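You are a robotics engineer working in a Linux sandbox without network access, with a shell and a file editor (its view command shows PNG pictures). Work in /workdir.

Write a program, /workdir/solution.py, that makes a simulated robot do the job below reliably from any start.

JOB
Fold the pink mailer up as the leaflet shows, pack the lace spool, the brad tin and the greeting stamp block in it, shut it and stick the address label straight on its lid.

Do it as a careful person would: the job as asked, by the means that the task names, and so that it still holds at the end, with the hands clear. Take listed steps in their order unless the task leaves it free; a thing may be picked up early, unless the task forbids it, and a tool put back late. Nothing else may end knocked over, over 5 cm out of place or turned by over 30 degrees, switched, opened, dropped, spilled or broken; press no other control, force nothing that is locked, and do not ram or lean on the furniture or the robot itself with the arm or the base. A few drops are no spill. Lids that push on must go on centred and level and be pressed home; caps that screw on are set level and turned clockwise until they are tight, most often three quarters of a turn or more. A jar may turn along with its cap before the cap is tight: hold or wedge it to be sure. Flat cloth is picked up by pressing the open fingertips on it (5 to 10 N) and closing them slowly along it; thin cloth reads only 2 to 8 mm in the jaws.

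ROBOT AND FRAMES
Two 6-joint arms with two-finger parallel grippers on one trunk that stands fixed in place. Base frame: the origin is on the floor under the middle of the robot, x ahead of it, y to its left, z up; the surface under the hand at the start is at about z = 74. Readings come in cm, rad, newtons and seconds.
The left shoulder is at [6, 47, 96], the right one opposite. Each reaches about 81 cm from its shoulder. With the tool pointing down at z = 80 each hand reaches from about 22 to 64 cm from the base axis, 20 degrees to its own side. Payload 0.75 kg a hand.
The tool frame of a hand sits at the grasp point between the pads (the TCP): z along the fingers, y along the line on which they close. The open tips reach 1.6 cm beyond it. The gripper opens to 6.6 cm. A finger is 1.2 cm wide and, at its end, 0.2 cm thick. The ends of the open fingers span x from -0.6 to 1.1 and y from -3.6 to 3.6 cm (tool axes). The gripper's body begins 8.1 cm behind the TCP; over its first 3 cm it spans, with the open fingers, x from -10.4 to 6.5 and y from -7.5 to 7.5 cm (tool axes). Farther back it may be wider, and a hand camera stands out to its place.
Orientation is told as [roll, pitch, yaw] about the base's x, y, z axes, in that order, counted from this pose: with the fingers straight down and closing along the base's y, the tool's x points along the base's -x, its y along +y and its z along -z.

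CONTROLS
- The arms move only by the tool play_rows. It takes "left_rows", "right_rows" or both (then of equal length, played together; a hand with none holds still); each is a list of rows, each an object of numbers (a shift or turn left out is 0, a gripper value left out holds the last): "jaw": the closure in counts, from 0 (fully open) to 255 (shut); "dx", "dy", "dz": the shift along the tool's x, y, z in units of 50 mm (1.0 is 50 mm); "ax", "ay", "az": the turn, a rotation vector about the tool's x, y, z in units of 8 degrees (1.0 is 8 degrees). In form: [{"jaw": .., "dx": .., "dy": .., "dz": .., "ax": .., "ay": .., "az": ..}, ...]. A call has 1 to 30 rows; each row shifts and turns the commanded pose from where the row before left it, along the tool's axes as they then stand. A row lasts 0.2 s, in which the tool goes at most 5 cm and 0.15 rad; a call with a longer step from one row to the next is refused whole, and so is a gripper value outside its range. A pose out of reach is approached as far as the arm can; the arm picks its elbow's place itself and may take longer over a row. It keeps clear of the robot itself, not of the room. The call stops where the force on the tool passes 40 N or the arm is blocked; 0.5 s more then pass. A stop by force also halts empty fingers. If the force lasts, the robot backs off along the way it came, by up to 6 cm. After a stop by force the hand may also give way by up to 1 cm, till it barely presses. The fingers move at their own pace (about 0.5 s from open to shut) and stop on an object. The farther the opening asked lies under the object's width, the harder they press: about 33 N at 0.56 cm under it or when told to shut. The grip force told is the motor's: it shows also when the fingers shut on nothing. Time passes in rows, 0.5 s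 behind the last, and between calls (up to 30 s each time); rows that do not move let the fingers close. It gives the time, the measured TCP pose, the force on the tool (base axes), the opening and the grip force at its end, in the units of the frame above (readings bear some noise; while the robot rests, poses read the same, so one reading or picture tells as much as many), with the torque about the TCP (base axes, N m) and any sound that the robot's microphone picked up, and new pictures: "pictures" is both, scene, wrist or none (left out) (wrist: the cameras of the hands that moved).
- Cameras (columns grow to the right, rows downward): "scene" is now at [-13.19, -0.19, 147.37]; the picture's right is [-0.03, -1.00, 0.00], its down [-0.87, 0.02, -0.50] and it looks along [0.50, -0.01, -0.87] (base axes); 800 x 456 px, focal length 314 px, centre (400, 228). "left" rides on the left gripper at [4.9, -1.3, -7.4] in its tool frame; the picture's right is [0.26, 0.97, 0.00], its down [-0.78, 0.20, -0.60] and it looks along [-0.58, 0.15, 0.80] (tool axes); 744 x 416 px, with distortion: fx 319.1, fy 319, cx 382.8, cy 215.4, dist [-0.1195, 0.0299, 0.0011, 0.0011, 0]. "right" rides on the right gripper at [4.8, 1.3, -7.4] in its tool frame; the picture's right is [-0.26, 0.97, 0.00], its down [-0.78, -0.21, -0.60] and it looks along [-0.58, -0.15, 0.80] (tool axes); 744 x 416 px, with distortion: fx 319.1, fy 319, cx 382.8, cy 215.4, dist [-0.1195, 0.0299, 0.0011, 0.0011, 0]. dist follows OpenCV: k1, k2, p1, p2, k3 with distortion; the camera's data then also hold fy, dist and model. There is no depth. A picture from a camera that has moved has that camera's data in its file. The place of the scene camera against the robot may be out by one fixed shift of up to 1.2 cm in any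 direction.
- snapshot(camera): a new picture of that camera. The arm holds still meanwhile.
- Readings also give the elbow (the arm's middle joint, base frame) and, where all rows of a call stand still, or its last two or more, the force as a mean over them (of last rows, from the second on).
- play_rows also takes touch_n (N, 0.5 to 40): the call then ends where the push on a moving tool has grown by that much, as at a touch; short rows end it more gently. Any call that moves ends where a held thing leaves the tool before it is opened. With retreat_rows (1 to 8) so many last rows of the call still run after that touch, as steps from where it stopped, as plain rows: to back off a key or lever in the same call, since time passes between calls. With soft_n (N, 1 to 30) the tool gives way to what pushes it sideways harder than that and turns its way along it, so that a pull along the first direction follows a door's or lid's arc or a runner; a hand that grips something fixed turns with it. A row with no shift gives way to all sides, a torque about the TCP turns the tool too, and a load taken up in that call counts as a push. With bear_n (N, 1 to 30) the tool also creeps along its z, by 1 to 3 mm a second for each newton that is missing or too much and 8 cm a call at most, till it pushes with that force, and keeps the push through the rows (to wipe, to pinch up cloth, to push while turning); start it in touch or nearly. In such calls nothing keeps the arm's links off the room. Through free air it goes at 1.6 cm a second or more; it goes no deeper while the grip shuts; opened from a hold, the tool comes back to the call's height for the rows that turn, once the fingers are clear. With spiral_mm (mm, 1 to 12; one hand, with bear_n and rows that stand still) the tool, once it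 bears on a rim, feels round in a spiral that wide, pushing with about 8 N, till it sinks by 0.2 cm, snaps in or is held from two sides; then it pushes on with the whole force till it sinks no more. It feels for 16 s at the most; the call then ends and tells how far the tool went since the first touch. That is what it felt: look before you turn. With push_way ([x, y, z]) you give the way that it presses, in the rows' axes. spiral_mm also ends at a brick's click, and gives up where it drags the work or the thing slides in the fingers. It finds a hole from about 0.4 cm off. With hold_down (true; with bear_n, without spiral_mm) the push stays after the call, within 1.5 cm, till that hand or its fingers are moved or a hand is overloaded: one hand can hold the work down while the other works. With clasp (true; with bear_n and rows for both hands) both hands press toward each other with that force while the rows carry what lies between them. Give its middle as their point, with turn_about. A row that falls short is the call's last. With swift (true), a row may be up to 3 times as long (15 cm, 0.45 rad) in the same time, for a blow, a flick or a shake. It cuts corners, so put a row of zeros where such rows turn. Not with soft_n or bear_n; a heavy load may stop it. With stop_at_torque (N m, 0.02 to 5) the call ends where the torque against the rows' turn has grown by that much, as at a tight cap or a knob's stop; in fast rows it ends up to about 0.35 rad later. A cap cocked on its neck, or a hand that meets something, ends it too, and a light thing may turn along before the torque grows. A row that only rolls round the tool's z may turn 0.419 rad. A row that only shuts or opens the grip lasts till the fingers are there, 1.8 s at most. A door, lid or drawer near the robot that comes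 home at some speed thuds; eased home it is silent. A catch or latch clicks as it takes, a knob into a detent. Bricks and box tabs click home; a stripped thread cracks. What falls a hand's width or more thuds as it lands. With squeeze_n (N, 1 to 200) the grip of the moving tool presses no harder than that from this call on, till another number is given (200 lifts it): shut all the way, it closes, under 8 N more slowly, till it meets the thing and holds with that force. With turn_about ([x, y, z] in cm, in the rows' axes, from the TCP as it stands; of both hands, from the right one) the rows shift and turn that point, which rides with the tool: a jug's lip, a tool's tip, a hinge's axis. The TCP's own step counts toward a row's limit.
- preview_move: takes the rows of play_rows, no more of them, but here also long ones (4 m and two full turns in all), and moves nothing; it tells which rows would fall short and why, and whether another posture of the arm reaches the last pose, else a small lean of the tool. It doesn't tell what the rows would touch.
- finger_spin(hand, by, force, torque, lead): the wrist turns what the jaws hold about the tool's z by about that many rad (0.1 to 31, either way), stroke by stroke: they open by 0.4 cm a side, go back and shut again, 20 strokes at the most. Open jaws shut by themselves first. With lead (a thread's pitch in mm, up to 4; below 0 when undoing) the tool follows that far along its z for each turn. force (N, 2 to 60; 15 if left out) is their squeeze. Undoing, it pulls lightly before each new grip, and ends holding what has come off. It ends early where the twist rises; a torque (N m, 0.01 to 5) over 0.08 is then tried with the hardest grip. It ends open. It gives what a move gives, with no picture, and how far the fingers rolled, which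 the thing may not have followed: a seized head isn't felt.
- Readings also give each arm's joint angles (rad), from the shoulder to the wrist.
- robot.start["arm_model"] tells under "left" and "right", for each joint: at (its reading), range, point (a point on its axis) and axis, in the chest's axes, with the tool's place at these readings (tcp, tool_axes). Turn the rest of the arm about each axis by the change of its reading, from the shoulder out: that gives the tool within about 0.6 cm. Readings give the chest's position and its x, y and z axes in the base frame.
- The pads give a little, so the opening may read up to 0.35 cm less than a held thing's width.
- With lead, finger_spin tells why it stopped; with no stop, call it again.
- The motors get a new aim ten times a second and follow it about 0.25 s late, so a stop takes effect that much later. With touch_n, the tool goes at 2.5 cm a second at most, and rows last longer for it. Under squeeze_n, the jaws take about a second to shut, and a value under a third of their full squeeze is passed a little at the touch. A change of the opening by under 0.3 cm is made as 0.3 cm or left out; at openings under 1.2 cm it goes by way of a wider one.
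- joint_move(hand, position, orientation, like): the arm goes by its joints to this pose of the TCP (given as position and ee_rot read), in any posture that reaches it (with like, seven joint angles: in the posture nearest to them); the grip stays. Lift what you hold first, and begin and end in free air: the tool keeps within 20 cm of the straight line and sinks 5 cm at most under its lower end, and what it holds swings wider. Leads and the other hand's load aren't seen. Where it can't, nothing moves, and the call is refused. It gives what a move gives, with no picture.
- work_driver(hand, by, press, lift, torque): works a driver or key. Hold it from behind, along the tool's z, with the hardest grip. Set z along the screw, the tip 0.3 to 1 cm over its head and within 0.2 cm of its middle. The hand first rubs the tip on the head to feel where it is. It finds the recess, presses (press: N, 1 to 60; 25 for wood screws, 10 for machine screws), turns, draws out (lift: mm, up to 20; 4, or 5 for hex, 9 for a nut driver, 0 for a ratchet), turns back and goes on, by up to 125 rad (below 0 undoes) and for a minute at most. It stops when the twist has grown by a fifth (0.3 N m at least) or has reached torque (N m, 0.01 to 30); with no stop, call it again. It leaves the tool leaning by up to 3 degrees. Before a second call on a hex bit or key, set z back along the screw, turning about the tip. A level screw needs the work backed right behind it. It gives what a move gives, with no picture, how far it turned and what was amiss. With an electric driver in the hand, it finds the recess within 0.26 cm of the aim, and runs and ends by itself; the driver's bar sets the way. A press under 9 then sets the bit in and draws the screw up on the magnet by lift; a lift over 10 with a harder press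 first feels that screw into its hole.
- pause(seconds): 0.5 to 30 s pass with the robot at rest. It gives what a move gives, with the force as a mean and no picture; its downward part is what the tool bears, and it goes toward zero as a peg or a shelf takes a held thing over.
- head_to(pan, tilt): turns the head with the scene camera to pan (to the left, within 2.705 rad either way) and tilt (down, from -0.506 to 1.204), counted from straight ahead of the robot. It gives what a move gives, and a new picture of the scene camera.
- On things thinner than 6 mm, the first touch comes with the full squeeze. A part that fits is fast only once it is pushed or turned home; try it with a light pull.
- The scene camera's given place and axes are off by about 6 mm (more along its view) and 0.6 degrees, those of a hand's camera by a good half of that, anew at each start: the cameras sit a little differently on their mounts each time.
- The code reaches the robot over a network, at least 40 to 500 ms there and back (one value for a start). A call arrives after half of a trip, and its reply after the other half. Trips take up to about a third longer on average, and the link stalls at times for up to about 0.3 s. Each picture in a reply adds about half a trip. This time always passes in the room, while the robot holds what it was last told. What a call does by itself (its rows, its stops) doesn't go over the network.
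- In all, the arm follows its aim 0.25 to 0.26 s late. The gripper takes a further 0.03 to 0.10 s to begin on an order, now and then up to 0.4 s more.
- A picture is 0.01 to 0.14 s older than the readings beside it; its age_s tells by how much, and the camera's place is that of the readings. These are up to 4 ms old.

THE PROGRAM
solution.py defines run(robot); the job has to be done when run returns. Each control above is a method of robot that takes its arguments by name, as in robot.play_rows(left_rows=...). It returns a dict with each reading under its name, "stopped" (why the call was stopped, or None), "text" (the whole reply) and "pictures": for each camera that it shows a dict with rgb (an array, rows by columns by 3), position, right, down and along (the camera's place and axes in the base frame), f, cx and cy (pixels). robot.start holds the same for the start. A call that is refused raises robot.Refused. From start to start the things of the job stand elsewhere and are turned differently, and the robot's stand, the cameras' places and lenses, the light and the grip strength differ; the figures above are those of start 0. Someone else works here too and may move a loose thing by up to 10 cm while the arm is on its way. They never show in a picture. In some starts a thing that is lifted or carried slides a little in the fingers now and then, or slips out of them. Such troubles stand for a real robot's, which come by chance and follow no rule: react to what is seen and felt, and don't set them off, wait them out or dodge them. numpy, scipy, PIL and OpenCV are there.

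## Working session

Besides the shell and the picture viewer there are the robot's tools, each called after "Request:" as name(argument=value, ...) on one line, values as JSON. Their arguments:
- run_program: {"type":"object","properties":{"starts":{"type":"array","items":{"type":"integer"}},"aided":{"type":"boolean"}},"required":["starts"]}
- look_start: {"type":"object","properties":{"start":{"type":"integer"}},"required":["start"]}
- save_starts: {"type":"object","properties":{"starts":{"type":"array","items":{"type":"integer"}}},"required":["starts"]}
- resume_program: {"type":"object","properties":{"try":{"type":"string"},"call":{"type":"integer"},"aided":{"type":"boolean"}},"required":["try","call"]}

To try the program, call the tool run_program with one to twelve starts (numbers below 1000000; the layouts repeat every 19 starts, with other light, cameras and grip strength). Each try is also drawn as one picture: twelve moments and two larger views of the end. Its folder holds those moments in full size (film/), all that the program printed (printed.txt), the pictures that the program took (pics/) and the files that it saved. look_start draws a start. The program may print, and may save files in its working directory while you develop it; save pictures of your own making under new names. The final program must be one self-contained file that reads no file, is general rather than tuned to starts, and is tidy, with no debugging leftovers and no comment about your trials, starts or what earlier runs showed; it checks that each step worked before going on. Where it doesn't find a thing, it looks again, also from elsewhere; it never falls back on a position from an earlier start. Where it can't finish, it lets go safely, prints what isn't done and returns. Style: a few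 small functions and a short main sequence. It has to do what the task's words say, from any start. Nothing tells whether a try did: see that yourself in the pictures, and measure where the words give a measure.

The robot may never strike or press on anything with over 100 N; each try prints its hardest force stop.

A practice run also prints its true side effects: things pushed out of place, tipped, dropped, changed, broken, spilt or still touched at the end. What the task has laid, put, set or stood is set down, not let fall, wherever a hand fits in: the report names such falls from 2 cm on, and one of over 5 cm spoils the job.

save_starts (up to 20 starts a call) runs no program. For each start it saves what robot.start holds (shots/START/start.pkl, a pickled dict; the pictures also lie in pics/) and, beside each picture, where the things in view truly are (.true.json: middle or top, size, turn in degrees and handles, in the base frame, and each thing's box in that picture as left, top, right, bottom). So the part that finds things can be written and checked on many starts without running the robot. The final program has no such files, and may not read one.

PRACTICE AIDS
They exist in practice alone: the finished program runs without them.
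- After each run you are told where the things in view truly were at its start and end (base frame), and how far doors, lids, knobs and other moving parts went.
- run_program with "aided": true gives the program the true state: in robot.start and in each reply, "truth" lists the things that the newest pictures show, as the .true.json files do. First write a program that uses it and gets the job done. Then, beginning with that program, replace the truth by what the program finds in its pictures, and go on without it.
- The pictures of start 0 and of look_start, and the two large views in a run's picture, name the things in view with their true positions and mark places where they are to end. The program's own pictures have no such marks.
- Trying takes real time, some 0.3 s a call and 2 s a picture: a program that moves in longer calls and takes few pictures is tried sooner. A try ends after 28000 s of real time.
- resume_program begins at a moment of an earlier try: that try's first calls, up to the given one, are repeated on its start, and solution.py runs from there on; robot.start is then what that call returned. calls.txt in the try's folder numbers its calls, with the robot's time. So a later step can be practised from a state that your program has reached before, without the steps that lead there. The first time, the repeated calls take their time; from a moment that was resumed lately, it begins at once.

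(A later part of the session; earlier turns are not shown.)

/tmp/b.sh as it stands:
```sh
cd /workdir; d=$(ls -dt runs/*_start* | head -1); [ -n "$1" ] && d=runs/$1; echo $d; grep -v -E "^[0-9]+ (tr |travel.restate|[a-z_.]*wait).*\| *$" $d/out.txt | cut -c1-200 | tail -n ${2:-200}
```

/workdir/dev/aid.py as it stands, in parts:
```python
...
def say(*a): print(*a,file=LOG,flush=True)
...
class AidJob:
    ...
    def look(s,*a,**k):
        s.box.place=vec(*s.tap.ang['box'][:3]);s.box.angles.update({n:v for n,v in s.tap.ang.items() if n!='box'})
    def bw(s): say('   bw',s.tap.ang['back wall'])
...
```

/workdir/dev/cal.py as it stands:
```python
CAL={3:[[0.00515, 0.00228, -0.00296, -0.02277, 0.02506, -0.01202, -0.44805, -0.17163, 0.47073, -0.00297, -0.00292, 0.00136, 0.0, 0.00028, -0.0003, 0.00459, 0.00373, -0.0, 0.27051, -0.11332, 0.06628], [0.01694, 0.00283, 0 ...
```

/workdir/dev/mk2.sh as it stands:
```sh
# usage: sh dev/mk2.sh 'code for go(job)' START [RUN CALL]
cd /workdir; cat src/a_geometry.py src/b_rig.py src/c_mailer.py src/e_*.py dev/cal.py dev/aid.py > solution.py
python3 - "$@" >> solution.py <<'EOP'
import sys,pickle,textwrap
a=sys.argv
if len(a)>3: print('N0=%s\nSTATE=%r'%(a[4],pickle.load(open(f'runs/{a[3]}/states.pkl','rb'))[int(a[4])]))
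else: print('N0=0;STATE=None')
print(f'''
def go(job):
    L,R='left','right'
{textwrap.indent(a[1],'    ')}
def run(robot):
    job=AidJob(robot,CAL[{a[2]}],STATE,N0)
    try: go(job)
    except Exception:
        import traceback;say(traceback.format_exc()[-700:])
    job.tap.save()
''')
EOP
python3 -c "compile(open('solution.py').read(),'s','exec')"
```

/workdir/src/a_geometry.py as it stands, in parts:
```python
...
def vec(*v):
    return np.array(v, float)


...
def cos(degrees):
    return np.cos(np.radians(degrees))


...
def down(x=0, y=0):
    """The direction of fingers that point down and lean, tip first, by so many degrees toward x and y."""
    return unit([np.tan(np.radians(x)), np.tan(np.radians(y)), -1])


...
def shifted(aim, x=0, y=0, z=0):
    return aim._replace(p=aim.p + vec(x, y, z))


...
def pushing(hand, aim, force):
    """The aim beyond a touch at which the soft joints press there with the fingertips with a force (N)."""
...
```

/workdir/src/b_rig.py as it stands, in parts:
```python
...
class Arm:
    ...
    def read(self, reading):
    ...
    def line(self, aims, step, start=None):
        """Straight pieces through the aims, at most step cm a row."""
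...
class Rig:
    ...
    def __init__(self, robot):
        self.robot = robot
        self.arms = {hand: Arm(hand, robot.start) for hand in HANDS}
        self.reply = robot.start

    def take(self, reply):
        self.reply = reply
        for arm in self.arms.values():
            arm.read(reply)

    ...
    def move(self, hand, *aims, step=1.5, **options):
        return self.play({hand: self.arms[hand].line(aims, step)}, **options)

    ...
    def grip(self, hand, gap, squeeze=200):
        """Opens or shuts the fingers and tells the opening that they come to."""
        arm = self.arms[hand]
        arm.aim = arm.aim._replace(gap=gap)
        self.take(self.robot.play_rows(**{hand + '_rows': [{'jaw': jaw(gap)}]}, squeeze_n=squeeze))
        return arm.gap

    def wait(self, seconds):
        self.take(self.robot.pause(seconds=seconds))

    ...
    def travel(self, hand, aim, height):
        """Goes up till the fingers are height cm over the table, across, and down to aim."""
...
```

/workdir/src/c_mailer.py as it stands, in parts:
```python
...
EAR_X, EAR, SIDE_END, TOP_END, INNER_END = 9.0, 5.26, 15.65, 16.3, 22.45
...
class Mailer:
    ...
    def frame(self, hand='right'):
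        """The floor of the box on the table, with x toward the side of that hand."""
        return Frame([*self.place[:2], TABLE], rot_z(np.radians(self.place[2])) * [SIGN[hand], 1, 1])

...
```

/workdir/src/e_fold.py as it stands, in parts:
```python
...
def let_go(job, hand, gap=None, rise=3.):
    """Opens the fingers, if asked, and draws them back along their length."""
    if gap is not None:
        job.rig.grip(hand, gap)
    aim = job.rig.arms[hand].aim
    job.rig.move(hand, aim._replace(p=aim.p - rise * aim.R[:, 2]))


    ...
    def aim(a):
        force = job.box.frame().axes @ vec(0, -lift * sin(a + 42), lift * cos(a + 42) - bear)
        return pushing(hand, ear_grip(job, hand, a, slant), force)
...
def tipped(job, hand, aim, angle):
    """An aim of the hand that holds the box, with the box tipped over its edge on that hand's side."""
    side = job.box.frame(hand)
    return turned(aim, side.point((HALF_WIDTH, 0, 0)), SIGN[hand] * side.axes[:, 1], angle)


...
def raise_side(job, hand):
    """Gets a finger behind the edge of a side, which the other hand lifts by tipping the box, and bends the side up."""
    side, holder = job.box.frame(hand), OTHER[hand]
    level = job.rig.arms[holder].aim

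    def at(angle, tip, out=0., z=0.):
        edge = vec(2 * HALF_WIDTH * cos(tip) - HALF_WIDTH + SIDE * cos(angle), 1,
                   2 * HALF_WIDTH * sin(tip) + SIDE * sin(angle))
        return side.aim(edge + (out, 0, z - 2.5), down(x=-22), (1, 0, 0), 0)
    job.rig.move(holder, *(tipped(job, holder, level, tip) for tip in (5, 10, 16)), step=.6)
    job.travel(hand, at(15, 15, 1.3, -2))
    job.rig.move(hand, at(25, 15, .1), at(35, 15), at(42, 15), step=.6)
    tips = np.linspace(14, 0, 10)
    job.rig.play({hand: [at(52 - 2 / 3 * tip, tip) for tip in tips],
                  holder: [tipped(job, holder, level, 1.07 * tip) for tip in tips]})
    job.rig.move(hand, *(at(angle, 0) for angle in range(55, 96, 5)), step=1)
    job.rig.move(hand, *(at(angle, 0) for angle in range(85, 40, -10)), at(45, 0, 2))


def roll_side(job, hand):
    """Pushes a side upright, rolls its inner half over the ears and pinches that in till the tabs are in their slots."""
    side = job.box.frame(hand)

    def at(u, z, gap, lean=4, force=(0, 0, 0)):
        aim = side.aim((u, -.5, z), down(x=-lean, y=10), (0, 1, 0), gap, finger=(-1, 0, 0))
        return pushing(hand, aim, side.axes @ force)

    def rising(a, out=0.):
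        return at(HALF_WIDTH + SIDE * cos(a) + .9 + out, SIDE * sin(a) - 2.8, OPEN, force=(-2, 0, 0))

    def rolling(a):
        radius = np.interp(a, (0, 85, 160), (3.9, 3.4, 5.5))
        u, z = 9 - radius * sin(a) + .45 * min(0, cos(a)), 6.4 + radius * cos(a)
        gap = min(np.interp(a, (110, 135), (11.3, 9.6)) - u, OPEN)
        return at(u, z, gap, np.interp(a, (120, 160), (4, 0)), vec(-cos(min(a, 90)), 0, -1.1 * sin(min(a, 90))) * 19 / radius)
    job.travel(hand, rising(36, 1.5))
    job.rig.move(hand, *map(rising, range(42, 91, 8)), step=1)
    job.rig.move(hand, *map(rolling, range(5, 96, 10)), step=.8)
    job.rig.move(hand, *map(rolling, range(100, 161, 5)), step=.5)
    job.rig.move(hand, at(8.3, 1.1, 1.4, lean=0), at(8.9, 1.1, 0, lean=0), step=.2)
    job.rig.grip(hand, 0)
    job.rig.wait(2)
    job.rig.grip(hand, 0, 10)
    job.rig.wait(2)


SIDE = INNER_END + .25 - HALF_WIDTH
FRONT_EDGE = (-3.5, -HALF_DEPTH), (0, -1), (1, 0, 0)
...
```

Request:
resume_program(try="054_start0", call=119, aided=true)

```text
start 0: the program ran to its end; ended at 398 s after 19 calls; force stops 0; side effects: swap box right back ear is still touched; picture: runs/056_start0/film.png
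truly, at the start (base frame, cm): pink mailer middle [31.5, -7.0, 74.1], turned -54.0 degrees; lace spool middle [28.0, 34.5, 75.3], turned 88.0 degrees; pink mailer inside top [31.9, -6.8, 74.3], turned -54.0 degrees; brad tin middle [27.6, 25.1, 75.3], turned -92.0 degrees; greeting stamp block middle [32.8, 29.6, 75.3], turned -92.0 degrees; address label middle [39.6, 29.4, 82.0], turned -92.0 degrees; pink mailer back wall middle [38.6, -1.8, 74.1], turned to -0.0 degrees (shut 90.0, open 0.0); pink mailer left back ear middle [31.7, 7.4, 74.1], turned to 0.0 degrees (shut 90.0, open 0.0); pink mailer lid middle [45.6, 3.3, 74.1], turned to -0.0 degrees (shut 90.0, open 0.0); pink mailer left outer wall middle [24.1, 3.0, 74.1], turned to -0.0 degrees (shut 90.0, open 0.0); pink mailer right back ear middle [45.3, -11.1, 74.1], turned to 0.0 degrees (shut 90.0, open 0.0); pink mailer front wall middle [24.5, -12.2, 74.1], turned to 0.0 degrees (shut 90.0, open 0.0); pink mailer left lid wing middle [39.4, 11.8, 74.1], turned to 0.0 degrees (shut 90.0, open 0.0); pink mailer right outer wall middle [39.0, -17.1, 74.1], turned to -0.0 degrees (shut 90.0, open 0.0); pink mailer left wall top middle [22.1, 5.8, 74.1], turned to 0.0 degrees (shut 90.0, open 0.0); pink mailer right lid wing middle [51.9, -5.1, 74.1], turned to 0.0 degrees (shut 90.0, open 0.0)
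truly, at the end (base frame, cm): pink mailer middle [37.8, -5.1, 74.1], turned -86.0 degrees; lace spool middle [28.0, 34.5, 75.3], turned 88.0 degrees; pink mailer inside top [38.2, -5.0, 74.3], turned -86.0 degrees; brad tin middle [27.6, 25.1, 75.3], turned -92.0 degrees; greeting stamp block middle [32.8, 29.6, 75.3], turned -92.0 degrees; address label middle [39.6, 29.4, 82.0], turned -92.0 degrees; pink mailer right back ear middle [41.5, -13.8, 77.1], turned to 91.4 degrees (shut 90.0, open 0.0); pink mailer right front ear middle [35.3, -14.4, 77.1], turned to 85.6 degrees (shut 90.0, open 0.0); pink mailer left wall top middle [37.2, 3.9, 80.5], turned to 81.0 degrees (shut 90.0, open 0.0); pink mailer right outer wall middle [38.7, -17.5, 74.3], turned to 2.3 degrees (shut 90.0, open 0.0); pink mailer left inner wall middle [37.2, 3.5, 77.5], turned to 98.3 degrees (shut 90.0, open 0.0); pink mailer right wall top middle [38.9, -21.0, 74.4], turned to 0.0 degrees (shut 90.0, open 0.0); pink mailer left front ear middle [34.1, 3.7, 77.1], turned to 89.5 degrees (shut 90.0, open 0.0); pink mailer left outer wall middle [37.1, 4.3, 77.3], turned to 89.6 degrees (shut 90.0, open 0.0); pink mailer right lid wing middle [44.1, -15.2, 86.0], turned to 0.1 degrees (shut 90.0, open 0.0); pink mailer left lid wing middle [42.6, 5.8, 86.0], turned to 0.1 degrees (shut 90.0, open 0.0)
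truly, parts that move: pink mailer back wall turns from 90 (shut) to 0 (open) degrees: -0 at the start, -0 to -0 on the way, -0 at the end; pink mailer left back ear turns from 90 (shut) to 0 (open) degrees: 0 at the start, 0 to 89.9 on the way, 89.5 at the end; pink mailer lid turns from 90 (shut) to 0 (open) degrees: -0 at the start, -0 to -0 on the way, -0 at the end; pink mailer left outer wall turns from 90 (shut) to 0 (open) degrees: -0 at the start, -0 to 90.4 on the way, 89.6 at the end; pink mailer right back ear turns from 90 (shut) to 0 (open) degrees: 0 at the start, 0 to 92.1 on the way, 91.4 at the end; pink mailer front wall turns from 90 (shut) to 0 (open) degrees: 0 at the start, 0 to 0 on the way, 0 at the end; pink mailer left lid wing turns from 90 (shut) to 0 (open) degrees: 0 at the start, 0 to 0.1 on the way, 0.1 at the end; pink mailer right outer wall turns from 90 (shut) to 0 (open) degrees: -0 at the start, -0 to 2.8 on the way, 2.3 at the end
```

```bash
sh /tmp/b.sh | cut -c1-200
```

```text
runs/056_start0
120 _run_code.go l [8.9 -0.4 1.6] e[-0.1 0.1 0] F[-1 1 -3] w3.0 | bw=88 lbe=90 low=90 rbe=92 fw=92 row=3 lwt=69 liw=109 lfe=90 rfe=86 box[37.8 -5.2 -86 0] 
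121 _run_code.go l [10.1 -0.5 1.2] e[-0.3 -0.2 0.1] F[-9 4 -4] w3.1 |  
    2 69.3 109.2 89.9 3.07
123 _run_code.go l [10.6 -0.7 0.8] e[-0.6 -0.6 0.2] F[-1 -1 4] w3.1 | rbe=90 box[37.6 -4.7 -87 0] 
    5 69.3 109.3 89.9 3.12
125 _run_code.go l [10.9 -0.7 0.5] e[-1 -0.8 0.5] F[-6 1 6] w3.1 |  
126 go.wait |  box[37.5 -4.4 -87 0] 
    8 69.2 109.7 89.9 3.12
127 _run_code.go l [11 -0.7 0.4] e[-1.9 -1.1 1.2] F[-9 0 11] w3.2/4 |  
    12 69.2 109.7 89.9 3.17
129 _run_code.go l [9.1 -0.4 2] e[0 0.1 0.5] F[5 -1 -2] w3.1 | rbe=88 box[37.6 -4.3 -88 0] 
    off 69.2 109.7 89.9 3.07
130 _run_code.go l [9 -0.5 2.8] e[0 0 -0.2] F[-1 1 -4] w3.1 |  
131 go.grip l [9.1 -0.5 2.9] e[0.1 0.1 -0.1] F[-1 2 0] w0.8/33 | rbe=92 liw=111 box[37.9 -5.2 -86 1] 
    pinch 69.1 110.9 90.0 0.82
132 _run_code.go l [9.1 -0.5 2.7] e[-0.2 0.5 1.4] F[13 -7 19] w0.8/33 |  
    12 70.6 109.4 90.4 0.82
133 _run_code.go l [9.1 -0.5 2.7] e[-0.8 0.9 2.7] F[4 0 32] w0.8/32 | lwt=71 liw=109 
    22 71.4 108.7 90.3 0.82
134 _run_code.go l [9.1 -0.5 2.6] e[-1.4 1.3 3.6] F[3 0 32] w0.8/33 | lwt=78 liw=102 
    30 78.4 101.9 90.3 0.84
135 go.grip l [9.8 -1.3 0.4] e[-0.7 0.5 1.4] F[-3 2 15] w2.0 | lwt=81 liw=99 box[37.8 -5.1 -86 0]  heard: click, click
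    open 81.1 99.1 89.7 2.04
136 _run_code.go l [8.8 -0.5 9] e[-0.2 0 0] F[-1 1 -3] w2.0 |  
137 _run_code.go l [5.9 -1.5 9.1] e[-0.1 0 0.1] F[6 -3 0] w6.6 |  
```

```bash
cd /workdir
cat > /tmp/x.txt <<'E'
side=job.box.frame(L)
def at(z,gap,u=8.75): return side.aim((u,-1.5,z),down(y=5),(0,1,0),gap)
def p(t): say('   ',t,job.tap.ang['left wall top'],job.tap.ang['left inner wall'],job.tap.ang['left outer wall'])
job.rig.move(L,at(8,0));job.rig.move(L,at(6.8,0),step=.3);p(0)
for f in (10,20,28): job.rig.move(L,pushing(L,at(6.65,0),vec(0,0,-f)),step=.3);p(f)
job.rig.wait(4);p('w')
job.rig.move(L,at(7,0),at(9,0),step=.7);p('up')
job.rig.grip(R,2.5);job.rig.wait(3);p('free');job.bw()
E
sh dev/mk2.sh "$(cat /tmp/x.txt)" 0 056_start0 137
```

```text
(no output)
```

Request:
resume_program(try="056_start0", call=137, aided=true)

```text
start 0: the program ran to its end; ended at 419 s after 9 calls; force stops 0; side effects: none; picture: runs/057_start0/film.png
truly, at the start (base frame, cm): pink mailer middle [31.5, -7.0, 74.1], turned -54.0 degrees; lace spool middle [28.0, 34.5, 75.3], turned 88.0 degrees; pink mailer inside top [31.9, -6.8, 74.3], turned -54.0 degrees; brad tin middle [27.6, 25.1, 75.3], turned -92.0 degrees; greeting stamp block middle [32.8, 29.6, 75.3], turned -92.0 degrees; address label middle [39.6, 29.4, 82.0], turned -92.0 degrees; pink mailer back wall middle [38.6, -1.8, 74.1], turned to -0.0 degrees (shut 90.0, open 0.0); pink mailer left back ear middle [31.7, 7.4, 74.1], turned to 0.0 degrees (shut 90.0, open 0.0); pink mailer lid middle [45.6, 3.3, 74.1], turned to -0.0 degrees (shut 90.0, open 0.0); pink mailer left outer wall middle [24.1, 3.0, 74.1], turned to -0.0 degrees (shut 90.0, open 0.0); pink mailer right back ear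 middle [45.3, -11.1, 74.1], turned to 0.0 degrees (shut 90.0, open 0.0); pink mailer front wall middle [24.5, -12.2, 74.1], turned to 0.0 degrees (shut 90.0, open 0.0); pink mailer left lid wing middle [39.4, 11.8, 74.1], turned to 0.0 degrees (shut 90.0, open 0.0); pink mailer right outer wall middle [39.0, -17.1, 74.1], turned to -0.0 degrees (shut 90.0, open 0.0); pink mailer left wall top middle [22.1, 5.8, 74.1], turned to 0.0 degrees (shut 90.0, open 0.0); pink mailer right lid wing middle [51.9, -5.1, 74.1], turned to 0.0 degrees (shut 90.0, open 0.0)
truly, at the end (base frame, cm): pink mailer middle [37.8, -5.0, 74.1], turned -86.0 degrees; lace spool middle [28.0, 34.5, 75.3], turned 88.0 degrees; pink mailer inside top [38.2, -5.0, 74.3], turned -86.0 degrees; brad tin middle [27.6, 25.1, 75.3], turned -92.0 degrees; greeting stamp block middle [32.8, 29.6, 75.3], turned -92.0 degrees; address label middle [39.6, 29.4, 82.0], turned -92.0 degrees; pink mailer right back ear middle [41.5, -13.8, 77.1], turned to 90.1 degrees (shut 90.0, open 0.0); pink mailer right front ear middle [35.3, -14.4, 77.1], turned to 85.6 degrees (shut 90.0, open 0.0); pink mailer left wall top middle [37.2, 4.0, 80.4], turned to 93.8 degrees (shut 90.0, open 0.0); pink mailer right outer wall middle [38.7, -17.5, 74.3], turned to 2.3 degrees (shut 90.0, open 0.0); pink mailer left inner wall middle [37.2, 3.6, 77.3], turned to 85.5 degrees (shut 90.0, open 0.0); pink mailer left lid wing middle [42.6, 5.8, 86.0], turned to 0.1 degrees (shut 90.0, open 0.0); pink mailer left outer wall middle [37.1, 4.3, 77.3], turned to 89.6 degrees (shut 90.0, open 0.0); pink mailer right wall top middle [38.9, -21.0, 74.4], turned to 0.0 degrees (shut 90.0, open 0.0); pink mailer right lid wing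 middle [44.1, -15.2, 86.0], turned to 0.1 degrees (shut 90.0, open 0.0); pink mailer left back ear middle [40.3, 4.2, 77.1], turned to 89.5 degrees (shut 90.0, open 0.0)
truly, parts that move: pink mailer back wall turns from 90 (shut) to 0 (open) degrees: -0 at the start, -0 to -0 on the way, -0 at the end; pink mailer left back ear turns from 90 (shut) to 0 (open) degrees: 0 at the start, 0 to 89.9 on the way, 89.5 at the end; pink mailer lid turns from 90 (shut) to 0 (open) degrees: -0 at the start, -0 to -0 on the way, -0 at the end; pink mailer left outer wall turns from 90 (shut) to 0 (open) degrees: -0 at the start, -0 to 90.4 on the way, 89.6 at the end; pink mailer right back ear turns from 90 (shut) to 0 (open) degrees: 0 at the start, 0 to 92.1 on the way, 90.1 at the end; pink mailer front wall turns from 90 (shut) to 0 (open) degrees: 0 at the start, 0 to 0 on the way, 0 at the end; pink mailer left lid wing turns from 90 (shut) to 0 (open) degrees: 0 at the start, 0 to 0.1 on the way, 0.1 at the end; pink mailer right outer wall turns from 90 (shut) to 0 (open) degrees: -0 at the start, -0 to 2.8 on the way, 2.3 at the end
```

```bash
sh /tmp/b.sh | cut -c1-200
```

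```text
runs/057_start0
138 _run_code.go l [8.7 -1.5 7.9] e[-0.1 0 -0.1] F[-6 4 -2] w0.0 | bw=88 lbe=90 low=90 rbe=91 fw=92 row=2 lwt=81 liw=98 lfe=90 rfe=86 box[37.8 -5.1 -86 0] 
139 _run_code.go l [8.7 -1.6 6.7] e[0 -0.1 -0.1] F[0 1 2] w0.0 |  
    0 81.0 98.3 89.6
140 _run_code.go l [8.7 -1.6 6.5] e[-0.6 0.3 1.1] F[3 -1 12] w0.0 | lwt=86 liw=94 
    10 86.0 94.3 89.7
141 _run_code.go l [8.7 -1.6 6.4] e[-1.1 0.6 2.2] F[-4 3 23] w0.0 | lwt=95 liw=86 
    20 94.9 85.5 89.6
142 _run_code.go l [8.7 -1.6 6.4] e[-1.6 0.9 3.2] F[-1 2 28] w0.0 |  
    28 94.9 85.5 89.6
    w 94.9 85.5 89.6
144 _run_code.go l [8.4 -1.7 9.1] e[-0.3 -0.2 0.1] F[-2 1 -3] w0.0 |  
    up 93.9 85.5 89.6
145 go.grip r [8.9 2.2 3.8] e[-0.2 0.6 0.4] F[0 1 0] w2.5 |  
    free 93.8 85.5 89.6
   bw 88.5
```

```bash
cd /workdir && python3 - <<'E'
s=open('src/e_fold.py').read()
old=s[s.index("    job.rig.move(hand, at(8.3, 1.1, 1.4"):s.index("SIDE = INNER_END")]
new='''    clicks = job.rig.clicks
    for _ in range(4):
        job.rig.move(hand, at(8.3, 1.2, 1.4, lean=0), at(8.9, 1.2, 0, lean=0), step=.2)
        job.rig.move(hand, at(8.9, 1.4, 0, 0, (0, 0, -26)), step=.3)
        job.rig.grip(hand, 2)
        job.rig.move(hand, at(8, 1.4, 2, lean=0), step=.5)
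        if job.rig.clicks > clicks:
            break
    top = side.aim((8.8, -1.5, 6.7), down(y=5), (0, 1, 0), 0)
    job.rig.move(hand, at(7.5, 8, 3, lean=0), shifted(top, z=1.3))
    job.rig.move(hand, top, pushing(hand, top, vec(0, 0, -15)), top, shifted(top, z=2), step=.4)


def hold_side(job, hand):
    """Takes the box by a finished side."""
    def at(gap):
        return job.box.frame(hand).aim((EAR_X, -2.6, 3), down(), (0, 1, 0), gap)
    job.travel(hand, at(3))
    job.rig.grip(hand, 0)
    job.rig.move(hand, pushing(hand, at(0), vec(0, 0, -4)), step=.3)


'''
s=s.replace(old,new).replace("SIDE * cos(angle), 1,","SIDE * cos(angle), -1.5,")
open('src/e_fold.py','w').write(s)
s=open('src/b_rig.py').read()
s=s.replace("        self.reply = robot.start\n","        self.reply, self.clicks = robot.start, 0\n").replace("        self.reply = reply\n","        self.reply = reply\n        self.clicks += sum(line.count('click') for line in reply['text'].splitlines() if line.startswith('heard'))\n")
open('src/b_rig.py','w').write(s)
E
cat > /tmp/x.txt <<'E'
job.rig.move(L,job.box.frame(L).aim((9,-2.6,9),down(),(0,1,0),3));hold_side(job,L);let_go(job,R,rise=7);job.look()
raise_side(job,R);roll_side(job,R);job.look()
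let_go(job,L,3,rise=6)
E
sh dev/mk2.sh "$(cat /tmp/x.txt)" 0 057_start0 146
```

```text
(no output)
```

Request:
resume_program(try="057_start0", call=146, aided=true)

```text
start 0: the program ran to its end; ended at 430 s after 7 calls; force stops 0; side effects: swap box right front ear is still touched; swap box left side is still touched; swap box left inner is still touched; picture: runs/058_start0/film.png
truly, at the start (base frame, cm): pink mailer middle [31.5, -7.0, 74.1], turned -54.0 degrees; lace spool middle [28.0, 34.5, 75.3], turned 88.0 degrees; pink mailer inside top [31.9, -6.8, 74.3], turned -54.0 degrees; brad tin middle [27.6, 25.1, 75.3], turned -92.0 degrees; greeting stamp block middle [32.8, 29.6, 75.3], turned -92.0 degrees; address label middle [39.6, 29.4, 82.0], turned -92.0 degrees; pink mailer back wall middle [38.6, -1.8, 74.1], turned to -0.0 degrees (shut 90.0, open 0.0); pink mailer left back ear middle [31.7, 7.4, 74.1], turned to 0.0 degrees (shut 90.0, open 0.0); pink mailer lid middle [45.6, 3.3, 74.1], turned to -0.0 degrees (shut 90.0, open 0.0); pink mailer left outer wall middle [24.1, 3.0, 74.1], turned to -0.0 degrees (shut 90.0, open 0.0); pink mailer right back ear middle [45.3, -11.1, 74.1], turned to 0.0 degrees (shut 90.0, open 0.0); pink mailer front wall middle [24.5, -12.2, 74.1], turned to 0.0 degrees (shut 90.0, open 0.0); pink mailer left lid wing middle [39.4, 11.8, 74.1], turned to 0.0 degrees (shut 90.0, open 0.0); pink mailer right outer wall middle [39.0, -17.1, 74.1], turned to -0.0 degrees (shut 90.0, open 0.0); pink mailer left wall top middle [22.1, 5.8, 74.1], turned to 0.0 degrees (shut 90.0, open 0.0); pink mailer right lid wing middle [51.9, -5.1, 74.1], turned to 0.0 degrees (shut 90.0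, open 0.0)
truly, at the end (base frame, cm): pink mailer middle [35.6, -7.5, 76.2], turned -85.0 degrees; lace spool middle [28.0, 34.5, 75.3], turned 88.0 degrees; pink mailer inside top [36.0, -7.4, 76.3], turned -85.0 degrees; brad tin middle [27.6, 25.1, 75.3], turned -92.0 degrees; greeting stamp block middle [32.8, 29.6, 75.3], turned -92.0 degrees; address label middle [39.6, 29.4, 82.0], turned -92.0 degrees; pink mailer left outer wall middle [34.7, 2.2, 78.3], turned to 89.5 degrees (shut 90.0, open 0.0); pink mailer left inner wall middle [34.8, 1.4, 78.4], turned to 88.1 degrees (shut 90.0, open 0.0); pink mailer right front ear middle [33.1, -17.8, 80.4], turned to 55.0 degrees (shut 90.0, open 0.0); pink mailer left wall top middle [34.8, 2.2, 81.5], turned to 91.2 degrees (shut 90.0, open 0.0); pink mailer left back ear middle [37.9, 2.1, 78.1], turned to 89.5 degrees (shut 90.0, open 0.0); pink mailer right outer wall middle [36.8, -19.8, 77.7], turned to 2.0 degrees (shut 90.0, open 0.0); pink mailer right back ear middle [39.6, -15.7, 80.1], turned to 90.0 degrees (shut 90.0, open 0.0); pink mailer right wall top middle [37.1, -23.2, 78.2], turned to 0.0 degrees (shut 90.0, open 0.0); pink mailer front wall middle [30.0, -7.6, 79.4], turned to 91.0 degrees (shut 90.0, open 0.0); pink mailer right lid wing middle [42.3, -16.1, 89.0], turned to 0.1 degrees (shut 90.0, open 0.0)
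truly, parts that move: pink mailer back wall turns from 90 (shut) to 0 (open) degrees: -0 at the start, -0 to -0 on the way, -0 at the end; pink mailer left back ear turns from 90 (shut) to 0 (open) degrees: 0 at the start, 0 to 89.5 on the way, 89.5 at the end; pink mailer lid turns from 90 (shut) to 0 (open) degrees: -0 at the start, -0 to -0 on the way, -0 at the end; pink mailer left outer wall turns from 90 (shut) to 0 (open) degrees: -0 at the start, -0 to 89.8 on the way, 89.5 at the end; pink mailer right back ear turns from 90 (shut) to 0 (open) degrees: 0 at the start, 0 to 91.4 on the way, 90 at the end; pink mailer front wall turns from 90 (shut) to 0 (open) degrees: 0 at the start, 0 to 91.1 on the way, 91 at the end; pink mailer left lid wing turns from 90 (shut) to 0 (open) degrees: 0 at the start, 0 to 0 on the way, 0 at the end; pink mailer right outer wall turns from 90 (shut) to 0 (open) degrees: -0 at the start, -0 to 2.3 on the way, 2 at the end
```

```bash
sh /tmp/b.sh | cut -c1-200
```

```text
runs/058_start0
147 _run_code.go l [8.7 -2.5 9.4] e[-0.3 0.1 0.4] F[1 0 -1] w3.0 | bw=88 lbe=90 low=90 rbe=90 fw=92 row=2 lwt=94 liw=86 lfe=90 rfe=86 box[37.8 -5 -86 0] 
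149 hold_side.grip l [9 -2.7 2.9] e[0 -0.1 -0.1] F[2 -2 3] w0.8/33 |  
150 go.hold_side l [9 -2.7 2.9] e[-0.3 0 0.4] F[3 -2 9] w0.8/33 |  
151 go.let_go r [9.1 -2.4 9.1] e[0 0.1 0.1] F[-4 3 -3] w2.5 |  
152 go.raise_side l [9.8 -2.6 2.9] e[-0.3 0.1 0.5] F[-7 3 0] w0.9/33 | rfe=73 box[37.8 -4.9 -86 13] 
153 tr r [12.4 -4.8 8.5] e[-11 -4 4.7] F[-3 -1 4] w0.4/34 | lwt=91 liw=88 rfe=55 box[35.6 -7.5 -85 6] stopped in row 10 (right hand): the arm was blocked; the commanded pose is now t
Traceback (most recent call last):
  File "solution.py", line 731, in run
    try: go(job)
         ~~^^^^^
  File "solution.py", line 727, in go
    raise_side(job,R);roll_side(job,R);job.look()
    ~~~~~~~~~~^^^^^^^
  File "solution.py", line 597, in raise_side
    job.travel(hand, at(15, 15, 1.3, -2))
    ~~~~~~~~~~^^^^^^^^^^^^^^^^^^^^^^^^^^^
  File "solution.py", line 718, in travel
    else: s.rig.travel(hand,aim,s.height)
          ~~~~~~~~~~~~^^^^^^^^^^^^^^^^^^^
  File "solution.py", line 340, in travel
    raise Failed(f'the {hand} arm was stopped on its way')
<run_path>.Failed: the right arm was stopped on its way
```

```bash
cd /workdir && python3 - <<'E'
s=open('src/e_fold.py').read()
s=s.replace('''    job.rig.move(holder, *(tipped(job, holder, level, tip) for tip in (5, 10, 16)), step=.6)
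    job.travel(hand, at(15, 15, 1.3, -2))
    job.rig.move(hand, at(25, 15, .1),''','''    job.travel(hand, at(15, 15, 1.8, 5))
    job.rig.move(holder, *(tipped(job, holder, level, tip) for tip in (5, 10, 16)), step=.6)
    job.rig.move(hand, at(15, 15, 1.3, -2))
    job.rig.move(hand, at(25, 15, .1),''')
open('src/e_fold.py','w').write(s)
E
cat > /tmp/x.txt <<'E'
job.height=15
raise_side(job,R);roll_side(job,R);job.look()
let_go(job,L,3,rise=6)
E
sh dev/mk2.sh "$(cat /tmp/x.txt)" 0 058_start0 151
```

```text
(no output)
```

Request:
resume_program(try="058_start0", call=151, aided=true)

```text
start 0: the program ran to its end; ended at 482 s after 19 calls; force stops 1, the hardest at 42 N; side effects: none; picture: runs/059_start0/film.png
truly, at the start (base frame, cm): pink mailer middle [31.5, -7.0, 74.1], turned -54.0 degrees; lace spool middle [28.0, 34.5, 75.3], turned 88.0 degrees; pink mailer inside top [31.9, -6.8, 74.3], turned -54.0 degrees; brad tin middle [27.6, 25.1, 75.3], turned -92.0 degrees; greeting stamp block middle [32.8, 29.6, 75.3], turned -92.0 degrees; address label middle [39.6, 29.4, 82.0], turned -92.0 degrees; pink mailer back wall middle [38.6, -1.8, 74.1], turned to -0.0 degrees (shut 90.0, open 0.0); pink mailer left back ear middle [31.7, 7.4, 74.1], turned to 0.0 degrees (shut 90.0, open 0.0); pink mailer lid middle [45.6, 3.3, 74.1], turned to -0.0 degrees (shut 90.0, open 0.0); pink mailer left outer wall middle [24.1, 3.0, 74.1], turned to -0.0 degrees (shut 90.0, open 0.0); pink mailer right back ear middle [45.3, -11.1, 74.1], turned to 0.0 degrees (shut 90.0, open 0.0); pink mailer front wall middle [24.5, -12.2, 74.1], turned to 0.0 degrees (shut 90.0, open 0.0); pink mailer left lid wing middle [39.4, 11.8,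 74.1], turned to 0.0 degrees (shut 90.0, open 0.0); pink mailer right outer wall middle [39.0, -17.1, 74.1], turned to -0.0 degrees (shut 90.0, open 0.0); pink mailer left wall top middle [22.1, 5.8, 74.1], turned to 0.0 degrees (shut 90.0, open 0.0); pink mailer right lid wing middle [51.9, -5.1, 74.1], turned to 0.0 degrees (shut 90.0, open 0.0)
truly, at the end (base frame, cm): pink mailer middle [38.1, -5.1, 74.1], turned -86.0 degrees; lace spool middle [28.0, 34.5, 75.3], turned 88.0 degrees; pink mailer inside top [38.5, -5.1, 74.3], turned -86.0 degrees; brad tin middle [27.6, 25.1, 75.3], turned -92.0 degrees; greeting stamp block middle [32.8, 29.6, 75.3], turned -92.0 degrees; address label middle [39.6, 29.4, 82.0], turned -92.0 degrees; pink mailer right wall top middle [38.7, -14.1, 80.5], turned to 80.5 degrees (shut 90.0, open 0.0); pink mailer left wall top middle [37.4, 3.9, 80.4], turned to 93.0 degrees (shut 90.0, open 0.0); pink mailer right inner wall middle [38.7, -13.7, 77.5], turned to 98.7 degrees (shut 90.0, open 0.0); pink mailer right outer wall middle [38.8, -14.4, 77.3], turned to 89.6 degrees (shut 90.0, open 0.0); pink mailer left front ear middle [34.3, 3.6, 77.1], turned to 89.5 degrees (shut 90.0, open 0.0); pink mailer right front ear middle [35.7, -14.3, 77.1], turned to 89.5 degrees (shut 90.0, open 0.0); pink mailer left inner wall middle [37.4, 3.5, 77.3], turned to 86.4 degrees (shut 90.0, open 0.0); pink mailer left outer wall middle [37.4, 4.2, 77.3], turned to 89.6 degrees (shut 90.0, open 0.0); pink mailer right back ear middle [41.9, -13.9, 77.2], turned to 89.5 degrees (shut 90.0, open 0.0); pink mailer left back ear middle [40.5, 4.1, 77.2], turned to 89.5 degrees (shut 90.0, open 0.0)
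truly, parts that move: pink mailer back wall turns from 90 (shut) to 0 (open) degrees: -0 at the start, -0 to 90.2 on the way, 90 at the end; pink mailer left back ear turns from 90 (shut) to 0 (open) degrees: 0 at the start, 0 to 89.8 on the way, 89.5 at the end; pink mailer lid turns from 90 (shut) to 0 (open) degrees: -0 at the start, -0 to -0 on the way, 0 at the end; pink mailer left outer wall turns from 90 (shut) to 0 (open) degrees: -0 at the start, -0 to 90.3 on the way, 89.6 at the end; pink mailer right back ear turns from 90 (shut) to 0 (open) degrees: 0 at the start, 0 to 90.1 on the way, 89.5 at the end; pink mailer front wall turns from 90 (shut) to 0 (open) degrees: 0 at the start, 0 to 91.1 on the way, 90.7 at the end; pink mailer left lid wing turns from 90 (shut) to 0 (open) degrees: 0 at the start, 0 to 0.1 on the way, 0.1 at the end; pink mailer right outer wall turns from 90 (shut) to 0 (open) degrees: -0 at the start, -0 to 90.4 on the way, 89.6 at the end
```

```bash
sh /tmp/b.sh | cut -c1-200
```

```text
runs/059_start0
152 tr r [23.4 -1.5 10.5] e[0 0 -0.3] F[-1 1 2] w0.0 | bw=90 lbe=90 low=90 rbe=90 fw=91 row=2 lwt=94 liw=86 lfe=90 rfe=86 box[37.8 -5.2 -86 0] 
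153 go.raise_side l [9.9 -2.6 2.9] e[-0.2 0.1 0.5] F[-3 3 2] w0.8/33 |  box[37.8 -4.8 -86 15] 
154 go.raise_side r [23 -1.6 3.6] e[0.1 -0.1 -0.2] F[1 1 2] w0.0 |  
155 go.raise_side r [18.8 -1.3 11.4] e[0.2 0.2 0.1] F[2 0 -4] w0.0 | row=17 rwt=9 riw=8 box[37.9 -4.6 -86 16] 
156 go.raise_side l [9.3 -2.5 2.9] e[-0.2 0.2 0.4] F[6 -3 4] w0.8/33 r [17.9 -1.4 7.8] e[0.4 0.1 -0.2] F[3 -1 3] w0.0 | row=41 rwt=11 riw=10 box[37.9 -5.1 -86 0] 
157 go.raise_side r [8.5 -1.2 10.7] e[0.4 0.3 -0.2] F[3 -3 1] w0.0 | row=90 riw=8 rfe=90 
158 go.raise_side r [20.7 -1.4 7.1] e[-0.1 0.1 0.2] F[-2 5 -2] w0.0 | row=43 rwt=1 riw=1 
160 go.roll_side r [13.2 -0.5 10.4] e[0.1 0.1 0] F[3 -4 0] w6.6 | row=89 rwt=5 riw=4 
161 go.roll_side r [8.5 -0.6 5.5] e[-0.1 0.2 0.2] F[0 -1 5] w6.0 | row=87 rwt=94 riw=16 
162 go.roll_side r [8 -0.5 1.2] e[-0.3 0.2 0.3] F[1 0 2] w2.9 | row=89 rwt=98 riw=63 box[38.1 -5.1 -85 0] 
163 go.roll_side r [8.9 -0.4 1.3] e[0 0.1 0.1] F[1 -1 1] w0.9/12 | rwt=70 riw=110 
164 go.roll_side r [9 -0.6 1] e[-1.2 1.4 2] F[-4 6 19] w0.8/33 | rwt=80 riw=100  heard: click, click
165 roll_side.grip r [9.4 -0.9 0.4] e[-0.9 1.1 1.5] F[2 -2 4] w2.0 |  stopped in row 1 (right hand): the force on the tool passed its limit at 42 N (t
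166 go.roll_side r [8.7 -0.2 2.4] e[-0.3 0.3 0.9] F[-2 3 -2] w2.0 |  
167 go.roll_side r [8.5 -1.3 8.9] e[-0.2 0.1 0.9] F[3 -3 1] w0.0 |  
168 go.roll_side r [8.6 -1.3 9.8] e[-0.2 0.2 1.1] F[0 0 -3] w0.0 |  
169 let_go.grip l [9.1 -2.7 2.9] e[0 0.1 0] F[-3 1 0] w3.0 |  
170 go.let_go l [8.7 -2.5 9.9] e[-0.5 0.2 1] F[-2 1 -4] w3.0 |  
```

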